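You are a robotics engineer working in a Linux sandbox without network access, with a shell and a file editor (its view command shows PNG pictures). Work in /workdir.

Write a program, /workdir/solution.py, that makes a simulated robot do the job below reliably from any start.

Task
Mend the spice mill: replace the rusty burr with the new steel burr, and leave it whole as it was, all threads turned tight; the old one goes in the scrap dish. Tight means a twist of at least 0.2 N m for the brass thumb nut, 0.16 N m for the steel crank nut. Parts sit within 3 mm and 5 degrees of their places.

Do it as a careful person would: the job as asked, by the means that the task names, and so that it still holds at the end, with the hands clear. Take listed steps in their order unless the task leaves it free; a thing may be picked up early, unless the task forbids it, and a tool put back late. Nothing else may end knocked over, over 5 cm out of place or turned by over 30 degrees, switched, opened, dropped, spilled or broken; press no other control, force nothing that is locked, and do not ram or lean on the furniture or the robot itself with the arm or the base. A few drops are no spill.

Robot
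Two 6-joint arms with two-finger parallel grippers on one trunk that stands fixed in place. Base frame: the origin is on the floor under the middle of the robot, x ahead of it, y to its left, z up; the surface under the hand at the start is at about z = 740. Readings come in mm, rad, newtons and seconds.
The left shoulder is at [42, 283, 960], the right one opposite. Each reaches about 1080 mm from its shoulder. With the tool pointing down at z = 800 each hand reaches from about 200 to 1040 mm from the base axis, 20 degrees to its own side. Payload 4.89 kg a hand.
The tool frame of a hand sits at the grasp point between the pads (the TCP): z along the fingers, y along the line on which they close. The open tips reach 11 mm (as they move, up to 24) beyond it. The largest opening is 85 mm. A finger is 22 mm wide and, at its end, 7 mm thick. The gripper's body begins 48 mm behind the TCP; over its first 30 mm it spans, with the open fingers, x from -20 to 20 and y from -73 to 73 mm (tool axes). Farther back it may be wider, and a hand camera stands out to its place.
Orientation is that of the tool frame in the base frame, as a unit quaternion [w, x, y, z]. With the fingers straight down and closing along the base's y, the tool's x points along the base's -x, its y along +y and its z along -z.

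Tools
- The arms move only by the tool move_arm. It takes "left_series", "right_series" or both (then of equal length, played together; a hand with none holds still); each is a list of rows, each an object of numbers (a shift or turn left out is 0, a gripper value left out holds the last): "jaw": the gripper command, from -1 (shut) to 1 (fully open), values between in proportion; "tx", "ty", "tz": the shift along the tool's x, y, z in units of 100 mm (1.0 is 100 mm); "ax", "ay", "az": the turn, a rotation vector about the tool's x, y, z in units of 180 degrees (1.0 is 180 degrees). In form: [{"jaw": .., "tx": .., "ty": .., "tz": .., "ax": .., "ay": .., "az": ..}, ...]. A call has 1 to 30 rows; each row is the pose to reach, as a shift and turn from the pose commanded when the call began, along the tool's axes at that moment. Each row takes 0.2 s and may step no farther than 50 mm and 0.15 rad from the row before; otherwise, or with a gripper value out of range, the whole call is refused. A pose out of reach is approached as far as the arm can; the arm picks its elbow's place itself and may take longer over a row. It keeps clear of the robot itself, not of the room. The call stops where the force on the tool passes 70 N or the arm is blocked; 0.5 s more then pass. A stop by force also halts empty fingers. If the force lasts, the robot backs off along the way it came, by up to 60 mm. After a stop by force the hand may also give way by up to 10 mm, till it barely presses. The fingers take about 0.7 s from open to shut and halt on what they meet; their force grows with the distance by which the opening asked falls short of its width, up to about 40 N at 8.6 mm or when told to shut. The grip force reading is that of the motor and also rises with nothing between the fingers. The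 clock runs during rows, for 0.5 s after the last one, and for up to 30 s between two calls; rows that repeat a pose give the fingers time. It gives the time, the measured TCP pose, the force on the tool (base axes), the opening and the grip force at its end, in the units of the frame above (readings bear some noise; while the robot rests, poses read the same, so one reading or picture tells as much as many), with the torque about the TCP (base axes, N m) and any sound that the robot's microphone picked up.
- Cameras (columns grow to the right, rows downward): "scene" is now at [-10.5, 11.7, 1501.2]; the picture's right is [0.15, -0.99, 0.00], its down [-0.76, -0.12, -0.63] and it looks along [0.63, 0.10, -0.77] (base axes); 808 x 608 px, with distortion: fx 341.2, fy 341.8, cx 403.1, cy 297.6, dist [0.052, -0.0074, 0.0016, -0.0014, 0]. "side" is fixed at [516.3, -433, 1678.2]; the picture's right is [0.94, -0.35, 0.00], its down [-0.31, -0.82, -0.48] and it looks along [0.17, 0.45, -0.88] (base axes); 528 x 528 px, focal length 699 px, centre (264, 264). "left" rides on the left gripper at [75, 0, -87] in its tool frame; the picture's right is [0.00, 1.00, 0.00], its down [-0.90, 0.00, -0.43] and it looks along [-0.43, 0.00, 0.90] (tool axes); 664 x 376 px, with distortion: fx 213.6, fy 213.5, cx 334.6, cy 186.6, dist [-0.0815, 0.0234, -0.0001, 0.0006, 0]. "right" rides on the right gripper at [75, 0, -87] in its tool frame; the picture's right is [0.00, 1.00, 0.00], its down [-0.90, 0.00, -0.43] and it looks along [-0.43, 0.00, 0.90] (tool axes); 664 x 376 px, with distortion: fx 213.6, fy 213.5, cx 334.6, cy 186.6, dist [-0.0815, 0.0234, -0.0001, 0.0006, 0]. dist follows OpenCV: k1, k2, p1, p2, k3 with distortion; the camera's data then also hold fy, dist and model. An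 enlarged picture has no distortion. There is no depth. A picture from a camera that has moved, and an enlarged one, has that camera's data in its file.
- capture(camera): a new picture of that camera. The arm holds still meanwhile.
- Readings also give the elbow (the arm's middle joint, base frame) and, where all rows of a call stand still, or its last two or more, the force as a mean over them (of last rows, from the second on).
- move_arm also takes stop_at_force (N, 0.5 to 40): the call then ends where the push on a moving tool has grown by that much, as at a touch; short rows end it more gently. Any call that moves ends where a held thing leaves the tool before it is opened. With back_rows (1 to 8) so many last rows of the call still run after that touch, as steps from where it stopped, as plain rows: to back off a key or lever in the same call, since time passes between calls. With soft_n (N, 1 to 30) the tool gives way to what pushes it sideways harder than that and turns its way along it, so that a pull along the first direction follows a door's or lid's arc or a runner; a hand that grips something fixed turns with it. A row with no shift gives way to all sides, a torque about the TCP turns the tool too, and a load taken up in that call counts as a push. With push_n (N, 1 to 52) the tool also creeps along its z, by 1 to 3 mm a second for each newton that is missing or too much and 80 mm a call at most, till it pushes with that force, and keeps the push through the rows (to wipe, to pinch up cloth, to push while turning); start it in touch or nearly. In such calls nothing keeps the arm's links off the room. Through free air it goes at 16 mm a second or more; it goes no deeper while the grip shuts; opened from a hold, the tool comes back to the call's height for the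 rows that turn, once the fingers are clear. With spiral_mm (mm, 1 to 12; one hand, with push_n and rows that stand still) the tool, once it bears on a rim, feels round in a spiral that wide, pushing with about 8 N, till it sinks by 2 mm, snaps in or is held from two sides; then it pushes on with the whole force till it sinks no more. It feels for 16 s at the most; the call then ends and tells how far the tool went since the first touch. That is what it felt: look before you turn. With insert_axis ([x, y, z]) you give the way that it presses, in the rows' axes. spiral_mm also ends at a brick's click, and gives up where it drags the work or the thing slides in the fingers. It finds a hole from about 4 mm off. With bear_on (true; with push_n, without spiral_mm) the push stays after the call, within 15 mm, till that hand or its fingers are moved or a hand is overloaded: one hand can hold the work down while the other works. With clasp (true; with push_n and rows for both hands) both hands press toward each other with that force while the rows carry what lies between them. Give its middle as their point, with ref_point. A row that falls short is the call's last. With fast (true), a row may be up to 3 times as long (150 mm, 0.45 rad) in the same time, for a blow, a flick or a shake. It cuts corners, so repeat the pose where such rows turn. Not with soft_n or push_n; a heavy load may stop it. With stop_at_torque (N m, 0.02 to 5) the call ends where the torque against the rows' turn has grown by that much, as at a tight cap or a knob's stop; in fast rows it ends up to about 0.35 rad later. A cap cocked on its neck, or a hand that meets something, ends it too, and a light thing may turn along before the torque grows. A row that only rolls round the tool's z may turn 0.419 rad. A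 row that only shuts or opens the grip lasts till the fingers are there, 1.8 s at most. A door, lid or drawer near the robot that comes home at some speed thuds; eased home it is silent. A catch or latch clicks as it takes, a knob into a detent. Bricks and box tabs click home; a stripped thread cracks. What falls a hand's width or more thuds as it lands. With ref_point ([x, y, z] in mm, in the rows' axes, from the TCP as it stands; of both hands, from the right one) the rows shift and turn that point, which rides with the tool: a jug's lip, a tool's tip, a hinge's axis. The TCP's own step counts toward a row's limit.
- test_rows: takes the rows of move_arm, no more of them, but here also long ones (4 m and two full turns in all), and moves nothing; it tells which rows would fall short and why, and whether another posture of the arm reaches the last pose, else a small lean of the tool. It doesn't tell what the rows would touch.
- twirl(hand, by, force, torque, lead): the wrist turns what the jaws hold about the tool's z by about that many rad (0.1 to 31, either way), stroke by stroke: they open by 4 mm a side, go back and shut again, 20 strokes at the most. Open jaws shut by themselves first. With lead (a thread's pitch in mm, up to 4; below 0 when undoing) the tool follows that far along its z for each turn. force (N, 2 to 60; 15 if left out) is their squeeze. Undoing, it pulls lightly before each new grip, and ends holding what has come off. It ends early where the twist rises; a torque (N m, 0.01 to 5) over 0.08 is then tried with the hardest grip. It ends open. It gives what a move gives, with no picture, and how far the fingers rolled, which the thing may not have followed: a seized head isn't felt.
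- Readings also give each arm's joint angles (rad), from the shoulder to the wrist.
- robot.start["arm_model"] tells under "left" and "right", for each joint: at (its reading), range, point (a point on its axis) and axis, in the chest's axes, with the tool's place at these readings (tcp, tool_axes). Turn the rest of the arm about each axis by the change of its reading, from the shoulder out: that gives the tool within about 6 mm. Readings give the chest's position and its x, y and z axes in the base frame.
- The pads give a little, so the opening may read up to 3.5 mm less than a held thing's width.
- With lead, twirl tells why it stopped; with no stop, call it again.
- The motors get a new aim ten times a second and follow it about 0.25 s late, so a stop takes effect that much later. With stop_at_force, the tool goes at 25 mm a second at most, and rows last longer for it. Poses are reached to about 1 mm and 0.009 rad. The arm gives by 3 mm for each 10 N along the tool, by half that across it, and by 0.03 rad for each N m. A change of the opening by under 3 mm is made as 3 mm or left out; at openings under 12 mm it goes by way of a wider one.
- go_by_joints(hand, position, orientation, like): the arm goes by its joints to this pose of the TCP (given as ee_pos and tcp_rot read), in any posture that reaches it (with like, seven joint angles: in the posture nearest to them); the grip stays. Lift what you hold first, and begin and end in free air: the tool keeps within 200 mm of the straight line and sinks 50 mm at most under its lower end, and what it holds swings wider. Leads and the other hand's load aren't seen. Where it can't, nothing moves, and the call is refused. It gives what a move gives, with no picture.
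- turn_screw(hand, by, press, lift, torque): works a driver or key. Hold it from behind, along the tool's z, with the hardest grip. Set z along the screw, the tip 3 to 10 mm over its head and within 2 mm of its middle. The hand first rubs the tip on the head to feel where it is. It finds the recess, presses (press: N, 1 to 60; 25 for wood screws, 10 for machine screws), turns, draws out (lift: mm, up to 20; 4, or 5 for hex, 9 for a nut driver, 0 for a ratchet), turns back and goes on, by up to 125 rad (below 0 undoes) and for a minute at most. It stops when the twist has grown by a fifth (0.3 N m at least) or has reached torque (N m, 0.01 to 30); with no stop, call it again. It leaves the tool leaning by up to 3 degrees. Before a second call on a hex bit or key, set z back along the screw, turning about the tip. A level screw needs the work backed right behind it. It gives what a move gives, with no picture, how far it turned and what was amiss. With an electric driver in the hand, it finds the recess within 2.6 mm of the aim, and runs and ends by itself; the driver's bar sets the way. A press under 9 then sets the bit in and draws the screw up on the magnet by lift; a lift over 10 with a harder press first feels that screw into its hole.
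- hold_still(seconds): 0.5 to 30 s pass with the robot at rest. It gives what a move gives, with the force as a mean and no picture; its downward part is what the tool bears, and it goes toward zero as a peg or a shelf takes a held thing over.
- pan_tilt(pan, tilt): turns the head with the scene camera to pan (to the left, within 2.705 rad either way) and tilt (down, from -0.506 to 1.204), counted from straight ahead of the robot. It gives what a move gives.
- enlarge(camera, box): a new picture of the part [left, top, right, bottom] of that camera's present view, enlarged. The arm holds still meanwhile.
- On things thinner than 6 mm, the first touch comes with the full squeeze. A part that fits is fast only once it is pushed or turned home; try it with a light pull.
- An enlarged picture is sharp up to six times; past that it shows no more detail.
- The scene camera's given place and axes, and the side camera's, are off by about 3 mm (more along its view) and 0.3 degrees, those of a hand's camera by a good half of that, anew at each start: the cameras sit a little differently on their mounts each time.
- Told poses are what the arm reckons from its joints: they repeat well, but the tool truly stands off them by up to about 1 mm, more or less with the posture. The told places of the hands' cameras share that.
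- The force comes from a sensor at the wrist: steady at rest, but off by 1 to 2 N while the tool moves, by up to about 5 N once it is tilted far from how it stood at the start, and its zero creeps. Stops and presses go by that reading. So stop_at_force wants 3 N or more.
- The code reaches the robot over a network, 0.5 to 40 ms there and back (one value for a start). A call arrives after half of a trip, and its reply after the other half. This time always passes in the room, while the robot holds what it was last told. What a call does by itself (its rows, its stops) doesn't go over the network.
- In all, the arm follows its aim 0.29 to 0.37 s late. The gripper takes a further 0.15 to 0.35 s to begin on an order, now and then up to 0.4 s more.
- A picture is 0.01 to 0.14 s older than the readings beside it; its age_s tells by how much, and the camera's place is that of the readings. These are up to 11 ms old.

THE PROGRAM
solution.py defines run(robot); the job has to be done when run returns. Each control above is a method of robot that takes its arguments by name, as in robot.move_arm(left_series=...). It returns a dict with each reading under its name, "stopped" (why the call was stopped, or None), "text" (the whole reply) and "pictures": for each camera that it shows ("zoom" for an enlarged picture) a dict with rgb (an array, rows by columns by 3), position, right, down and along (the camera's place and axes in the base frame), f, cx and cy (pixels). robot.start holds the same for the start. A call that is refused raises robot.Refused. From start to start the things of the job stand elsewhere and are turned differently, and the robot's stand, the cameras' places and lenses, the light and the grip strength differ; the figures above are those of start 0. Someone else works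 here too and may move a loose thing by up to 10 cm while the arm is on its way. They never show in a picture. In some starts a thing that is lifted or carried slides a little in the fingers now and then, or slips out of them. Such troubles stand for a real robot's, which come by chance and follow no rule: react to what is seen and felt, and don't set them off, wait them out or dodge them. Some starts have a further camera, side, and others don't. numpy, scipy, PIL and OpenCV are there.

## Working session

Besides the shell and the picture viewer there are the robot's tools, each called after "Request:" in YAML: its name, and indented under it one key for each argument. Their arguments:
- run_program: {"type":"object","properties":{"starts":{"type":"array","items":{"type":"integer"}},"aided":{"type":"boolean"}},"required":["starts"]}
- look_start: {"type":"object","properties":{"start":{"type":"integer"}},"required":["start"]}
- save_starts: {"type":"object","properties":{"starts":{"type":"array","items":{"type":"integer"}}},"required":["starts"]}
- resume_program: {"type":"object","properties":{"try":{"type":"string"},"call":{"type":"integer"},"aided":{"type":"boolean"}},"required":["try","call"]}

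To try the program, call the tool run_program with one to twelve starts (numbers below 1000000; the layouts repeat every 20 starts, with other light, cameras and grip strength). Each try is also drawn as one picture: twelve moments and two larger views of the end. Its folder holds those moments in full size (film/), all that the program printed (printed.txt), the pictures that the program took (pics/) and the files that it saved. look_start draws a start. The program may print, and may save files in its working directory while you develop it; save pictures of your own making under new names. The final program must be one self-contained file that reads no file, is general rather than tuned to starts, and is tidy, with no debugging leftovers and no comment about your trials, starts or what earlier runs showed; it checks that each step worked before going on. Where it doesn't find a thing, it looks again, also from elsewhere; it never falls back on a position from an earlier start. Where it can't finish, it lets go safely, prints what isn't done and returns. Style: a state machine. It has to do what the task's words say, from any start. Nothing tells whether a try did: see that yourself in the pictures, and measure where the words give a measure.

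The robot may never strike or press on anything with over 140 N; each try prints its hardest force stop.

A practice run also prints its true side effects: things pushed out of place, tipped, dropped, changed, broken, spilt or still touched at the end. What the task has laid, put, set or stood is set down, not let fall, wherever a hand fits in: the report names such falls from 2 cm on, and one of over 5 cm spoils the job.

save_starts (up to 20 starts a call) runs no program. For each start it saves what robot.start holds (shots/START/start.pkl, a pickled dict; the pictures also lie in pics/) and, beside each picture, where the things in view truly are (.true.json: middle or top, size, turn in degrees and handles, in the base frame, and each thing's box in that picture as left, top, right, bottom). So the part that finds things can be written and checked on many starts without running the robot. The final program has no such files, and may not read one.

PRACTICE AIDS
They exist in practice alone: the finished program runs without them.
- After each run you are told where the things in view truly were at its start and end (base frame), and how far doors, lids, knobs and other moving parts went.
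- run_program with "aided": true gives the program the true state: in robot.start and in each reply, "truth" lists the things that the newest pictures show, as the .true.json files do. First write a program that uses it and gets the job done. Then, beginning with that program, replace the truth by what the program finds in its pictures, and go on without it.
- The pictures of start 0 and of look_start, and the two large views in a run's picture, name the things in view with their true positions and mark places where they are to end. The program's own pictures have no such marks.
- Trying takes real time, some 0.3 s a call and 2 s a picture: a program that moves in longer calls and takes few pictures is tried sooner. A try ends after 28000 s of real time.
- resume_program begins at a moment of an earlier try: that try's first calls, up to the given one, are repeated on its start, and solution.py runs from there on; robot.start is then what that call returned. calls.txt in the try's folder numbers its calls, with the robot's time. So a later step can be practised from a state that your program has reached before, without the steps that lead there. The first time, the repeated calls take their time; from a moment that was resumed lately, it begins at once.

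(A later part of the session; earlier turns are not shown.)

Request:
run_program:
  starts: [111,112,113,114,115,116,117,118,119,120,121,122]
  aided: false

```text
start 111: the program ran to its end; ended at 839 s after 326 calls; force stops 0; side effects: none; picture: runs/059_start111/film.png
truly, at the start (base frame, mm): wooden spice mill middle [480.0, -1.0, 836.0], turned -116.0 degrees; steel burr middle [624.0, 373.0, 786.0], turned 69.0 degrees; copper hopper middle [480.0, -1.0, 873.0], turned -71.0 degrees; mill crank middle [444.0, -14.0, 925.0], turned -161.0 degrees; brass thumb nut middle [454.0, 76.0, 853.0], turned -116.0 degrees; brass thumb nut middle [507.0, -79.0, 853.0], turned -116.0 degrees; steel crank nut middle [480.0, -1.0, 927.0], turned -116.0 degrees; rusty burr middle [480.0, -1.0, 880.0], turned -161.0 degrees; spice scrap top [648.0, -153.0, 744.0], turned -90.0 degrees; spice mill drawer middle [459.0, 9.0, 774.0], slid to 0.0 (shut 0.0, open 70.0); scrap dish middle [648.0, -153.0, 752.0], turned -90.0 degrees; spare part board middle [626.0, 314.0, 750.0], turned -116.0 degrees
truly, at the end (base frame, mm): wooden spice mill middle [480.0, -2.0, 836.0], turned -116.0 degrees; steel burr middle [480.0, -2.0, 880.0], turned -163.0 degrees; copper hopper middle [481.0, -2.0, 873.0], turned -71.0 degrees; mill crank middle [443.0, -14.0, 925.0], turned -163.0 degrees; brass thumb nut middle [454.0, 76.0, 853.0], turned -168.0 degrees; brass thumb nut middle [507.0, -79.0, 853.0], turned -171.0 degrees; steel crank nut middle [480.0, -2.0, 927.0], turned -161.0 degrees; rusty burr middle [647.0, -153.0, 782.0], turned 36.0 degrees; spice scrap top [648.0, -153.0, 744.0], turned -90.0 degrees
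truly, parts that move: spice mill drawer slides from 0 (shut) to 70 (open) mm: 0 at the start, 0 to 0 on the way, 0 at the end
The mill is mended.

start 112: the program ran to its end; ended at 1074 s after 384 calls; force stops 0; side effects: none; picture: runs/059_start112/film.png
truly, at the start (base frame, mm): wooden spice mill middle [427.0, 118.0, 836.0], turned -97.0 degrees; steel burr middle [523.0, 328.0, 786.0], turned 159.0 degrees; copper hopper middle [427.0, 118.0, 873.0], turned -52.0 degrees; mill crank middle [397.0, 94.0, 925.0], turned -142.0 degrees; brass thumb nut middle [376.0, 183.0, 853.0], turned -97.0 degrees; brass thumb nut middle [478.0, 54.0, 853.0], turned -97.0 degrees; steel crank nut middle [427.0, 118.0, 927.0], turned -97.0 degrees; rusty burr middle [427.0, 118.0, 880.0], turned -142.0 degrees; spice scrap top [554.0, -60.0, 744.0], turned -94.0 degrees; scrap dish middle [554.0, -60.0, 752.0], turned -94.0 degrees; spice mill drawer middle [403.0, 121.0, 774.0], slid to 0.0 (shut 0.0, open 70.0)
truly, at the end (base frame, mm): wooden spice mill middle [429.0, 118.0, 836.0], turned -97.0 degrees; steel burr middle [430.0, 118.0, 880.0], turned -52.0 degrees; copper hopper middle [429.0, 118.0, 873.0], turned -52.0 degrees; mill crank middle [399.0, 94.0, 925.0], turned -142.0 degrees; brass thumb nut middle [379.0, 183.0, 853.0], turned -146.0 degrees; brass thumb nut middle [479.0, 54.0, 853.0], turned -137.0 degrees; steel crank nut middle [429.0, 118.0, 927.0], turned -175.0 degrees; rusty burr middle [553.0, -61.0, 782.0], turned 54.0 degrees; spice scrap top [554.0, -60.0, 744.0], turned -94.0 degrees; striped t-shirt middle [624.0, 726.0, 771.0], its own corners (two of the hem, then the upper outer ends) [[658.0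, 698.0, 742.0], [600.0, 709.0, 741.0], [538.0, 694.0, 741.0], [672.0, 763.0, 741.0]], the middle of its top edge [560.0, 745.0, 759.0], 20% lying open
truly, parts that move: spice mill drawer slides from 0 (shut) to 70 (open) mm: 0 at the start, 0 to 0 on the way, 0 at the end
crank: it slipped out of the fingers
The mill is mended.

start 113: the program ran to its end; ended at 865 s after 331 calls; force stops 0; side effects: none; picture: runs/059_start113/film.png
truly, at the start (base frame, mm): wooden spice mill middle [368.0, 77.0, 836.0], turned -126.0 degrees; steel burr middle [491.0, 376.0, 786.0], turned -145.0 degrees; copper hopper middle [368.0, 77.0, 873.0], turned -81.0 degrees; mill crank middle [329.0, 71.0, 925.0], turned -171.0 degrees; brass thumb nut middle [355.0, 158.0, 853.0], turned -126.0 degrees; brass thumb nut middle [380.0, -4.0, 853.0], turned -126.0 degrees; steel crank nut middle [368.0, 77.0, 927.0], turned -126.0 degrees; rusty burr middle [368.0, 77.0, 880.0], turned -171.0 degrees; spice scrap top [479.0, -132.0, 744.0], turned -63.0 degrees; spare part board middle [492.0, 338.0, 750.0], turned -100.0 degrees; spice mill leaflet middle [725.0, 112.0, 873.0], turned -74.0 degrees; spice mill drawer middle [348.0, 91.0, 774.0], slid to 0.0 (shut 0.0, open 70.0); scrap dish middle [479.0, -132.0, 752.0], turned -63.0 degrees
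truly, at the end (base frame, mm): wooden spice mill middle [368.0, 76.0, 836.0], turned -126.0 degrees; steel burr middle [368.0, 76.0, 880.0], turned 9.0 degrees; copper hopper middle [368.0, 76.0, 873.0], turned -81.0 degrees; mill crank middle [330.0, 70.0, 925.0], turned -171.0 degrees; brass thumb nut middle [356.0, 157.0, 853.0], turned -142.0 degrees; brass thumb nut middle [380.0, -5.0, 853.0], turned 179.0 degrees; steel crank nut middle [368.0, 76.0, 927.0], turned -179.0 degrees; rusty burr middle [479.0, -132.0, 782.0], turned -28.0 degrees; spice scrap top [479.0, -132.0, 744.0], turned -63.0 degrees; striped t-shirt middle [574.0, 676.0, 771.0], its own corners (two of the hem, then the upper outer ends) [[608.0, 648.0, 742.0], [550.0, 659.0, 741.0], [488.0, 644.0, 741.0], [622.0, 713.0, 741.0]], the middle of its top edge [510.0, 695.0, 759.0], 20% lying open
truly, parts that move: spice mill drawer slides from 0 (shut) to 70 (open) mm: 0 at the start, 0 to 0 on the way, 0 at the end
The mill is mended.

start 114: the program ran to its end; ended at 850 s after 330 calls; force stops 0; side effects: none; picture: runs/059_start114/film.png
truly, at the start (base frame, mm): wooden spice mill middle [362.0, 219.0, 836.0], turned -83.0 degrees; steel burr middle [558.0, 327.0, 786.0], turned -30.0 degrees; copper hopper middle [362.0, 219.0, 873.0], turned -38.0 degrees; mill crank middle [339.0, 188.0, 925.0], turned -128.0 degrees; brass thumb nut middle [298.0, 269.0, 853.0], turned -83.0 degrees; brass thumb nut middle [427.0, 169.0, 853.0], turned -83.0 degrees; steel crank nut middle [362.0, 219.0, 927.0], turned -83.0 degrees; rusty burr middle [362.0, 219.0, 880.0], turned -128.0 degrees; spice scrap top [550.0, -209.0, 744.0], turned -64.0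 degrees; striped t-shirt middle [624.0, 626.0, 771.0], its own corners (two of the hem, then the upper outer ends) [[658.0, 598.0, 742.0], [600.0, 609.0, 741.0], [538.0, 594.0, 741.0], [672.0, 663.0, 741.0]], the middle of its top edge [560.0, 645.0, 759.0], 20% lying open; spare part board middle [527.0, 303.0, 750.0], turned -77.0 degrees
truly, at the end (base frame, mm): wooden spice mill middle [364.0, 218.0, 836.0], turned -84.0 degrees; steel burr middle [364.0, 218.0, 880.0], turned -129.0 degrees; copper hopper middle [364.0, 217.0, 873.0], turned -39.0 degrees; mill crank middle [340.0, 187.0, 925.0], turned -129.0 degrees; brass thumb nut middle [300.0, 269.0, 853.0], turned -134.0 degrees; brass thumb nut middle [428.0, 167.0, 853.0], turned -153.0 degrees; steel crank nut middle [364.0, 218.0, 927.0], turned -154.0 degrees; rusty burr middle [545.0, -210.0, 782.0], turned -54.0 degrees; spice scrap top [550.0, -209.0, 744.0], turned -64.0 degrees; striped t-shirt middle [624.0, 626.0, 771.0], its own corners (two of the hem, then the upper outer ends) [[658.0, 598.0, 742.0], [600.0, 609.0, 741.0], [538.0, 594.0, 741.0], [672.0, 663.0, 741.0]], the middle of its top edge [560.0, 645.0, 759.0], 20% lying open
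truly, parts that move: spice mill drawer slides from 0 (shut) to 70 (open) mm: 0 at the start, 0 to 0 on the way, 0 at the end
The mill is mended.

start 115: the program ran to its end; ended at 917 s after 364 calls; force stops 0; side effects: none; picture: runs/059_start115/film.png
truly, at the start (base frame, mm): wooden spice mill middle [506.0, 4.0, 836.0], turned -103.0 degrees; steel burr middle [758.0, 301.0, 753.0], turned -78.0 degrees; copper hopper middle [506.0, 4.0, 873.0], turned -58.0 degrees; mill crank middle [473.0, -17.0, 925.0], turned -148.0 degrees; brass thumb nut middle [462.0, 73.0, 853.0], turned -103.0 degrees; brass thumb nut middle [550.0, -65.0, 853.0], turned -103.0 degrees; steel crank nut middle [506.0, 4.0, 927.0], turned -103.0 degrees; rusty burr middle [506.0, 4.0, 880.0], turned -148.0 degrees; spice scrap top [672.0, -141.0, 744.0], turned -85.0 degrees; spice mill drawer middle [483.0, 10.0, 774.0], slid to 0.0 (shut 0.0, open 70.0); spare part board middle [649.0, 295.0, 750.0], turned -85.0 degrees
truly, at the end (base frame, mm): wooden spice mill middle [507.0, 4.0, 836.0], turned -102.0 degrees; steel burr middle [507.0, 4.0, 880.0], turned -57.0 degrees; copper hopper middle [507.0, 4.0, 873.0], turned -58.0 degrees; mill crank middle [475.0, -17.0, 925.0], turned -147.0 degrees; brass thumb nut middle [463.0, 74.0, 853.0], turned 150.0 degrees; brass thumb nut middle [551.0, -65.0, 853.0], turned -144.0 degrees; steel crank nut middle [507.0, 4.0, 927.0], turned -138.0 degrees; rusty burr middle [671.0, -144.0, 782.0], turned 40.0 degrees; spice scrap top [672.0, -141.0, 744.0], turned -85.0 degrees
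truly, parts that move: spice mill drawer slides from 0 (shut) to 70 (open) mm: 0 at the start, 0 to 0 on the way, 0 at the end
The mill is mended.

start 116: the program ran to its end; ended at 970 s after 389 calls; force stops 0; side effects: none; picture: runs/059_start116/film.png
truly, at the start (base frame, mm): wooden spice mill middle [514.0, -48.0, 836.0], turned -71.0 degrees; steel burr middle [614.0, 252.0, 782.0], turned -55.0 degrees; copper hopper middle [514.0, -48.0, 873.0], turned -26.0 degrees; mill crank middle [497.0, -83.0, 925.0], turned -116.0 degrees; brass thumb nut middle [440.0, -13.0, 853.0], turned -71.0 degrees; brass thumb nut middle [588.0, -84.0, 853.0], turned -71.0 degrees; steel crank nut middle [514.0, -48.0, 927.0], turned -71.0 degrees; rusty burr middle [514.0, -48.0, 880.0], turned -116.0 degrees; spice scrap top [648.0, -257.0, 744.0], turned -86.0 degrees; scrap dish middle [648.0, -257.0, 752.0], turned -86.0 degrees; spare part board middle [667.0, 308.0, 750.0], turned -118.0 degrees; spice mill drawer middle [491.0, -56.0, 774.0], slid to 0.0 (shut 0.0, open 70.0); spice mill leaflet middle [874.0, 1.0, 873.0], turned -96.0 degrees
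truly, at the end (base frame, mm): wooden spice mill middle [513.0, -47.0, 836.0], turned -71.0 degrees; steel burr middle [513.0, -47.0, 880.0], turned -115.0 degrees; copper hopper middle [514.0, -47.0, 873.0], turned -26.0 degrees; mill crank middle [496.0, -83.0, 925.0], turned -115.0 degrees; brass thumb nut middle [439.0, -11.0, 853.0], turned -137.0 degrees; brass thumb nut middle [587.0, -83.0, 853.0], turned -111.0 degrees; steel crank nut middle [513.0, -47.0, 927.0], turned -33.0 degrees; rusty burr middle [646.0, -260.0, 782.0], turned -74.0 degrees; spice scrap top [648.0, -257.0, 744.0], turned -86.0 degrees
truly, parts that move: spice mill drawer slides from 0 (shut) to 70 (open) mm: 0 at the start, 0 to 0 on the way, 0 at the end
steel crank nut: the fingers shut to 0 mm, not on the part
The mill is mended.

start 117: the program ran to its end; ended at 871 s after 333 calls; force stops 0; side effects: none; picture: runs/059_start117/film.png
truly, at the start (base frame, mm): wooden spice mill middle [425.0, 87.0, 836.0], turned -84.0 degrees; steel burr middle [610.0, 375.0, 786.0], turned -76.0 degrees; copper hopper middle [425.0, 87.0, 873.0], turned -39.0 degrees; mill crank middle [401.0, 56.0, 925.0], turned -129.0 degrees; brass thumb nut middle [361.0, 138.0, 853.0], turned -84.0 degrees; brass thumb nut middle [489.0, 35.0, 853.0], turned -84.0 degrees; steel crank nut middle [425.0, 87.0, 927.0], turned -84.0 degrees; rusty burr middle [425.0, 87.0, 880.0], turned -129.0 degrees; spice scrap top [584.0, -130.0, 744.0], turned -121.0 degrees; scrap dish middle [584.0, -130.0, 752.0], turned -121.0 degrees; spice mill drawer middle [401.0, 84.0, 774.0], slid to 0.0 (shut 0.0, open 70.0); spare part board middle [572.0, 343.0, 750.0],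 turned -124.0 degrees
truly, at the end (base frame, mm): wooden spice mill middle [425.0, 88.0, 836.0], turned -84.0 degrees; steel burr middle [425.0, 88.0, 880.0], turned 141.0 degrees; copper hopper middle [426.0, 88.0, 873.0], turned -39.0 degrees; mill crank middle [400.0, 58.0, 925.0], turned -129.0 degrees; brass thumb nut middle [362.0, 140.0, 853.0], turned -144.0 degrees; brass thumb nut middle [489.0, 36.0, 853.0], turned -138.0 degrees; steel crank nut middle [425.0, 88.0, 927.0], turned -154.0 degrees; rusty burr middle [584.0, -129.0, 782.0], turned 49.0 degrees; spice scrap top [584.0, -130.0, 744.0], turned -121.0 degrees; striped t-shirt middle [674.0, 676.0, 771.0], its own corners (two of the hem, then the upper outer ends) [[708.0, 648.0, 742.0], [650.0, 659.0, 741.0], [588.0, 644.0, 741.0], [722.0, 713.0, 741.0]], the middle of its top edge [610.0, 695.0, 759.0], 20% lying open
truly, parts that move: spice mill drawer slides from 0 (shut) to 70 (open) mm: 0 at the start, 0 to 0 on the way, 0 at the end
The mill is mended.

start 118: the program ran to its end; ended at 857 s after 326 calls; force stops 0; side effects: none; picture: runs/059_start118/film.png
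truly, at the start (base frame, mm): wooden spice mill middle [484.0, 88.0, 836.0], turned -76.0 degrees; steel burr middle [553.0, 266.0, 786.0], turned -178.0 degrees; copper hopper middle [484.0, 88.0, 873.0], turned -31.0 degrees; mill crank middle [464.0, 54.0, 925.0], turned -121.0 degrees; brass thumb nut middle [413.0, 130.0, 853.0], turned -76.0 degrees; brass thumb nut middle [555.0, 46.0, 853.0], turned -76.0 degrees; steel crank nut middle [484.0, 88.0, 927.0], turned -76.0 degrees; rusty burr middle [484.0, 88.0, 880.0], turned -121.0 degrees; spice scrap top [533.0, -148.0, 744.0], turned -102.0 degrees; scrap dish middle [533.0, -148.0, 752.0], turned -102.0 degrees; spice mill leaflet middle [776.0, 39.0, 873.0], turned -89.0 degrees
truly, at the end (base frame, mm): wooden spice mill middle [482.0, 87.0, 836.0], turned -75.0 degrees; steel burr middle [482.0, 86.0, 880.0], turned -30.0 degrees; copper hopper middle [483.0, 86.0, 873.0], turned -30.0 degrees; mill crank middle [463.0, 52.0, 925.0], turned -120.0 degrees; brass thumb nut middle [411.0, 128.0, 853.0], turned -123.0 degrees; brass thumb nut middle [553.0, 45.0, 853.0], turned -132.0 degrees; steel crank nut middle [482.0, 87.0, 927.0], turned -143.0 degrees; rusty burr middle [536.0, -149.0, 782.0], turned 44.0 degrees; spice scrap top [533.0, -148.0, 744.0], turned -102.0 degrees; striped t-shirt middle [624.0, 626.0, 771.0], its own corners (two of the hem, then the upper outer ends) [[658.0, 598.0, 742.0], [600.0, 609.0, 741.0], [538.0, 594.0, 741.0], [672.0, 663.0, 741.0]], the middle of its top edge [560.0, 645.0, 759.0], 20% lying open
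truly, parts that move: spice mill drawer slides from 0 (shut) to 70 (open) mm: 0 at the start, 0 to 0 on the way, 0 at the end
The mill is mended.

start 119: the program ran to its end; ended at 1080 s after 394 calls; force stops 0; side effects: none; picture: runs/059_start119/film.png
truly, at the start (base frame, mm): wooden spice mill middle [433.0, 130.0, 836.0], turned -84.0 degrees; steel burr middle [563.0, 321.0, 778.0], turned -13.0 degrees; copper hopper middle [433.0, 130.0, 873.0], turned -39.0 degrees; mill crank middle [408.0, 99.0, 925.0], turned -129.0 degrees; brass thumb nut middle [370.0, 181.0, 853.0], turned -84.0 degrees; brass thumb nut middle [497.0, 78.0, 853.0], turned -84.0 degrees; steel crank nut middle [433.0, 130.0, 927.0], turned -84.0 degrees; rusty burr middle [433.0, 130.0, 880.0], turned -129.0 degrees; spice scrap top [546.0, -43.0, 744.0], turned -96.0 degrees; spare part board middle [533.0, 440.0, 750.0], turned -67.0 degrees; striped t-shirt middle [624.0, 726.0, 771.0], its own corners (two of the hem, then the upper outer ends) [[658.0, 698.0, 742.0], [600.0, 709.0, 741.0], [538.0, 694.0, 741.0], [672.0, 763.0, 741.0]], the middle of its top edge [560.0, 745.0, 759.0], 20% lying open; spice mill drawer middle [409.0, 127.0, 774.0], slid to 0.0 (shut 0.0, open 70.0)
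truly, at the end (base frame, mm): wooden spice mill middle [435.0, 129.0, 836.0], turned -85.0 degrees; steel burr middle [436.0, 129.0, 880.0], turned -130.0 degrees; copper hopper middle [436.0, 128.0, 873.0], turned -40.0 degrees; mill crank middle [411.0, 99.0, 925.0], turned -130.0 degrees; brass thumb nut middle [372.0, 181.0, 853.0], turned 175.0 degrees; brass thumb nut middle [498.0, 76.0, 853.0], turned -150.0 degrees; steel crank nut middle [435.0, 129.0, 927.0], turned -154.0 degrees; rusty burr middle [542.0, -44.0, 782.0], turned -41.0 degrees; spice scrap top [546.0, -43.0, 744.0], turned -96.0 degrees; striped t-shirt middle [624.0, 726.0, 771.0], its own corners (two of the hem, then the upper outer ends) [[658.0, 698.0, 742.0], [600.0, 709.0, 741.0], [538.0, 694.0, 741.0], [672.0, 763.0, 741.0]], the middle of its top edge [560.0, 745.0, 759.0], 20% lying open; spare part board middle [533.0, 440.0, 750.0], turned -67.0 degrees
truly, parts that move: spice mill drawer slides from 0 (shut) to 70 (open) mm: 0 at the start, 0 to 0 on the way, 0 at the end
The mill is mended.

start 120: the program ran to its end; ended at 1032 s after 396 calls; force stops 0; side effects: none; picture: runs/059_start120/film.png
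truly, at the start (base frame, mm): wooden spice mill middle [527.0, 77.0, 836.0], turned -109.0 degrees; steel burr middle [571.0, 326.0, 778.0], turned -26.0 degrees; copper hopper middle [527.0, 77.0, 873.0], turned -64.0 degrees; mill crank middle [492.0, 61.0, 925.0], turned -154.0 degrees; brass thumb nut middle [491.0, 151.0, 853.0], turned -109.0 degrees; brass thumb nut middle [562.0, 3.0, 853.0], turned -109.0 degrees; steel crank nut middle [527.0, 77.0, 927.0], turned -109.0 degrees; rusty burr middle [527.0, 77.0, 880.0], turned -154.0 degrees; spice scrap top [656.0, -152.0, 744.0], turned -90.0 degrees; scrap dish middle [656.0, -152.0, 752.0], turned -90.0 degrees
truly, at the end (base frame, mm): wooden spice mill middle [527.0, 78.0, 836.0], turned -109.0 degrees; steel burr middle [527.0, 78.0, 880.0], turned 115.0 degrees; copper hopper middle [527.0, 77.0, 873.0], turned -64.0 degrees; mill crank middle [491.0, 62.0, 925.0], turned -155.0 degrees; brass thumb nut middle [491.0, 152.0, 853.0], turned 152.0 degrees; brass thumb nut middle [562.0, 4.0, 853.0], turned 166.0 degrees; steel crank nut middle [527.0, 78.0, 927.0], turned 178.0 degrees; rusty burr middle [655.0, -154.0, 782.0], turned 36.0 degrees; spice scrap top [656.0, -152.0, 744.0], turned -90.0 degrees
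truly, parts that move: spice mill drawer slides from 0 (shut) to 70 (open) mm: 0 at the start, 0 to 0 on the way, 0 at the end
steel burr: it has turned in the fingers
hopper: it slipped out of the fingers
brass thumb nut: the fingers shut to 0 mm, not on the part
The mill is mended.

start 121: the program ran to its end; ended at 888 s after 347 calls; force stops 0; side effects: none; picture: runs/059_start121/film.png
truly, at the start (base frame, mm): wooden spice mill middle [551.0, 7.0, 836.0], turned -146.0 degrees; steel burr middle [755.0, 264.0, 778.0], turned 161.0 degrees; copper hopper middle [551.0, 7.0, 873.0], turned -101.0 degrees; mill crank middle [512.0, 14.0, 925.0], turned 169.0 degrees; brass thumb nut middle [566.0, 87.0, 853.0], turned -146.0 degrees; brass thumb nut middle [536.0, -74.0, 853.0], turned -146.0 degrees; steel crank nut middle [551.0, 7.0, 927.0], turned -146.0 degrees; rusty burr middle [551.0, 7.0, 880.0], turned 169.0 degrees; spice scrap top [715.0, -249.0, 744.0], turned -78.0 degrees; spice mill drawer middle [537.0, 27.0, 774.0], slid to 0.0 (shut 0.0, open 70.0); spare part board middle [677.0, 257.0, 750.0], turned -91.0 degrees
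truly, at the end (base frame, mm): wooden spice mill middle [551.0, 6.0, 836.0], turned -146.0 degrees; steel burr middle [552.0, 6.0, 880.0], turned -12.0 degrees; copper hopper middle [551.0, 6.0, 873.0], turned -101.0 degrees; mill crank middle [513.0, 14.0, 925.0], turned 168.0 degrees; brass thumb nut middle [566.0, 87.0, 853.0], turned 118.0 degrees; brass thumb nut middle [536.0, -74.0, 853.0], turned 162.0 degrees; steel crank nut middle [551.0, 6.0, 927.0], turned 143.0 degrees; rusty burr middle [716.0, -248.0, 782.0], turned -21.0 degrees; spice scrap top [715.0, -249.0, 744.0], turned -78.0 degrees
truly, parts that move: spice mill drawer slides from 0 (shut) to 70 (open) mm: 0 at the start, 0 to 0 on the way, 0 at the end
The mill is mended.

start 122: the program ran to its end; ended at 850 s after 322 calls; force stops 0; side effects: none; picture: runs/059_start122/film.png
truly, at the start (base frame, mm): wooden spice mill middle [382.0, 7.0, 836.0], turned -103.0 degrees; steel burr middle [548.0, 340.0, 786.0], turned -117.0 degrees; copper hopper middle [382.0, 7.0, 873.0], turned -58.0 degrees; mill crank middle [349.0, -14.0, 925.0], turned -148.0 degrees; brass thumb nut middle [339.0, 76.0, 853.0], turned -103.0 degrees; brass thumb nut middle [426.0, -63.0, 853.0], turned -103.0 degrees; steel crank nut middle [382.0, 7.0, 927.0], turned -103.0 degrees; rusty burr middle [382.0, 7.0, 880.0], turned -148.0 degrees; spice scrap top [574.0, -188.0, 744.0], turned -90.0 degrees; scrap dish middle [574.0, -188.0, 752.0], turned -90.0 degrees; spice mill leaflet middle [772.0, 54.0, 873.0], turned -91.0 degrees; spare part board middle [534.0, 289.0, 750.0], turned -101.0 degrees
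truly, at the end (base frame, mm): wooden spice mill middle [381.0, 7.0, 836.0], turned -104.0 degrees; steel burr middle [381.0, 7.0, 880.0], turned 31.0 degrees; copper hopper middle [382.0, 7.0, 873.0], turned -59.0 degrees; mill crank middle [347.0, -13.0, 925.0], turned -149.0 degrees; brass thumb nut middle [338.0, 77.0, 853.0], turned 158.0 degrees; brass thumb nut middle [424.0, -63.0, 853.0], turned -142.0 degrees; steel crank nut middle [381.0, 7.0, 927.0], turned -158.0 degrees; rusty burr middle [574.0, -187.0, 782.0], turned 36.0 degrees; spice scrap top [574.0, -188.0, 744.0], turned -90.0 degrees; striped t-shirt middle [624.0, 626.0, 771.0], its own corners (two of the hem, then the upper outer ends) [[658.0, 598.0, 742.0], [600.0, 609.0, 741.0], [538.0, 594.0, 741.0], [672.0, 663.0, 741.0]], the middle of its top edge [560.0, 645.0, 759.0], 20% lying open
truly, parts that move: spice mill drawer slides from 0 (shut) to 70 (open) mm: 0 at the start, 0 to 0 on the way, 0 at the end
The mill is mended.
```

```bash
cd /workdir && cmp solution.py dev/final_c.py && cmp solution.py runs/059_start120/solution.py && echo "solution.py is the build tried in run 059"; sed -n 1,40p solution.py; for s in 112 116 119 120; do echo "-- $s"; cat runs/059_start$s/printed.txt; done
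```

```text
solution.py is the build tried in run 059
"""Mends the spice mill: takes it apart, swaps the rusty burr for the steel one and builds it up again.

Things are found by fitting the edges of simple solid models to pictures, and are put in place by feel.
The state machine is the class Job at the end of the file. Before it come, in this order: poses and solids,
the models of the things, seeing, the arms, what is known of the table, grasps, and getting about.
Poses are 4 x 4 matrices, in millimetres and radians.
"""

import math
from contextlib import suppress
from dataclasses import dataclass
from enum import Enum, auto
from functools import cached_property
from itertools import islice, product

import cv2
import numpy as np
from scipy import ndimage
from scipy.spatial.transform import Rotation

TABLE_Z = 740.0
UP = np.array([0.0, 0.0, 1.0])


# ---------------------------------------------------------------- poses

def pose(x=0.0, y=0.0, z=0.0, yaw=0.0, pitch=0.0, roll=0.0):
    """A 4 x 4 pose that rolls about x, pitches about y, yaws about z and shifts."""
    result = np.eye(4)
    result[:3, :3] = Rotation.from_euler("ZYX", [yaw, pitch, roll]).as_matrix()
    result[:3, 3] = x, y, z
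    return result


def twist(shift, turn):
    """The pose with this shift and this rotation vector."""
    result = pose(*shift)
    result[:3, :3] = Rotation.from_rotvec(turn).as_matrix()
    return result

-- 112
crank: it slipped out of the fingers
The mill is mended.
-- 116
steel crank nut: the fingers shut to 0 mm, not on the part
The mill is mended.
-- 119
The mill is mended.
-- 120
steel burr: it has turned in the fingers
hopper: it slipped out of the fingers
brass thumb nut: the fingers shut to 0 mm, not on the part
The mill is mended.
```

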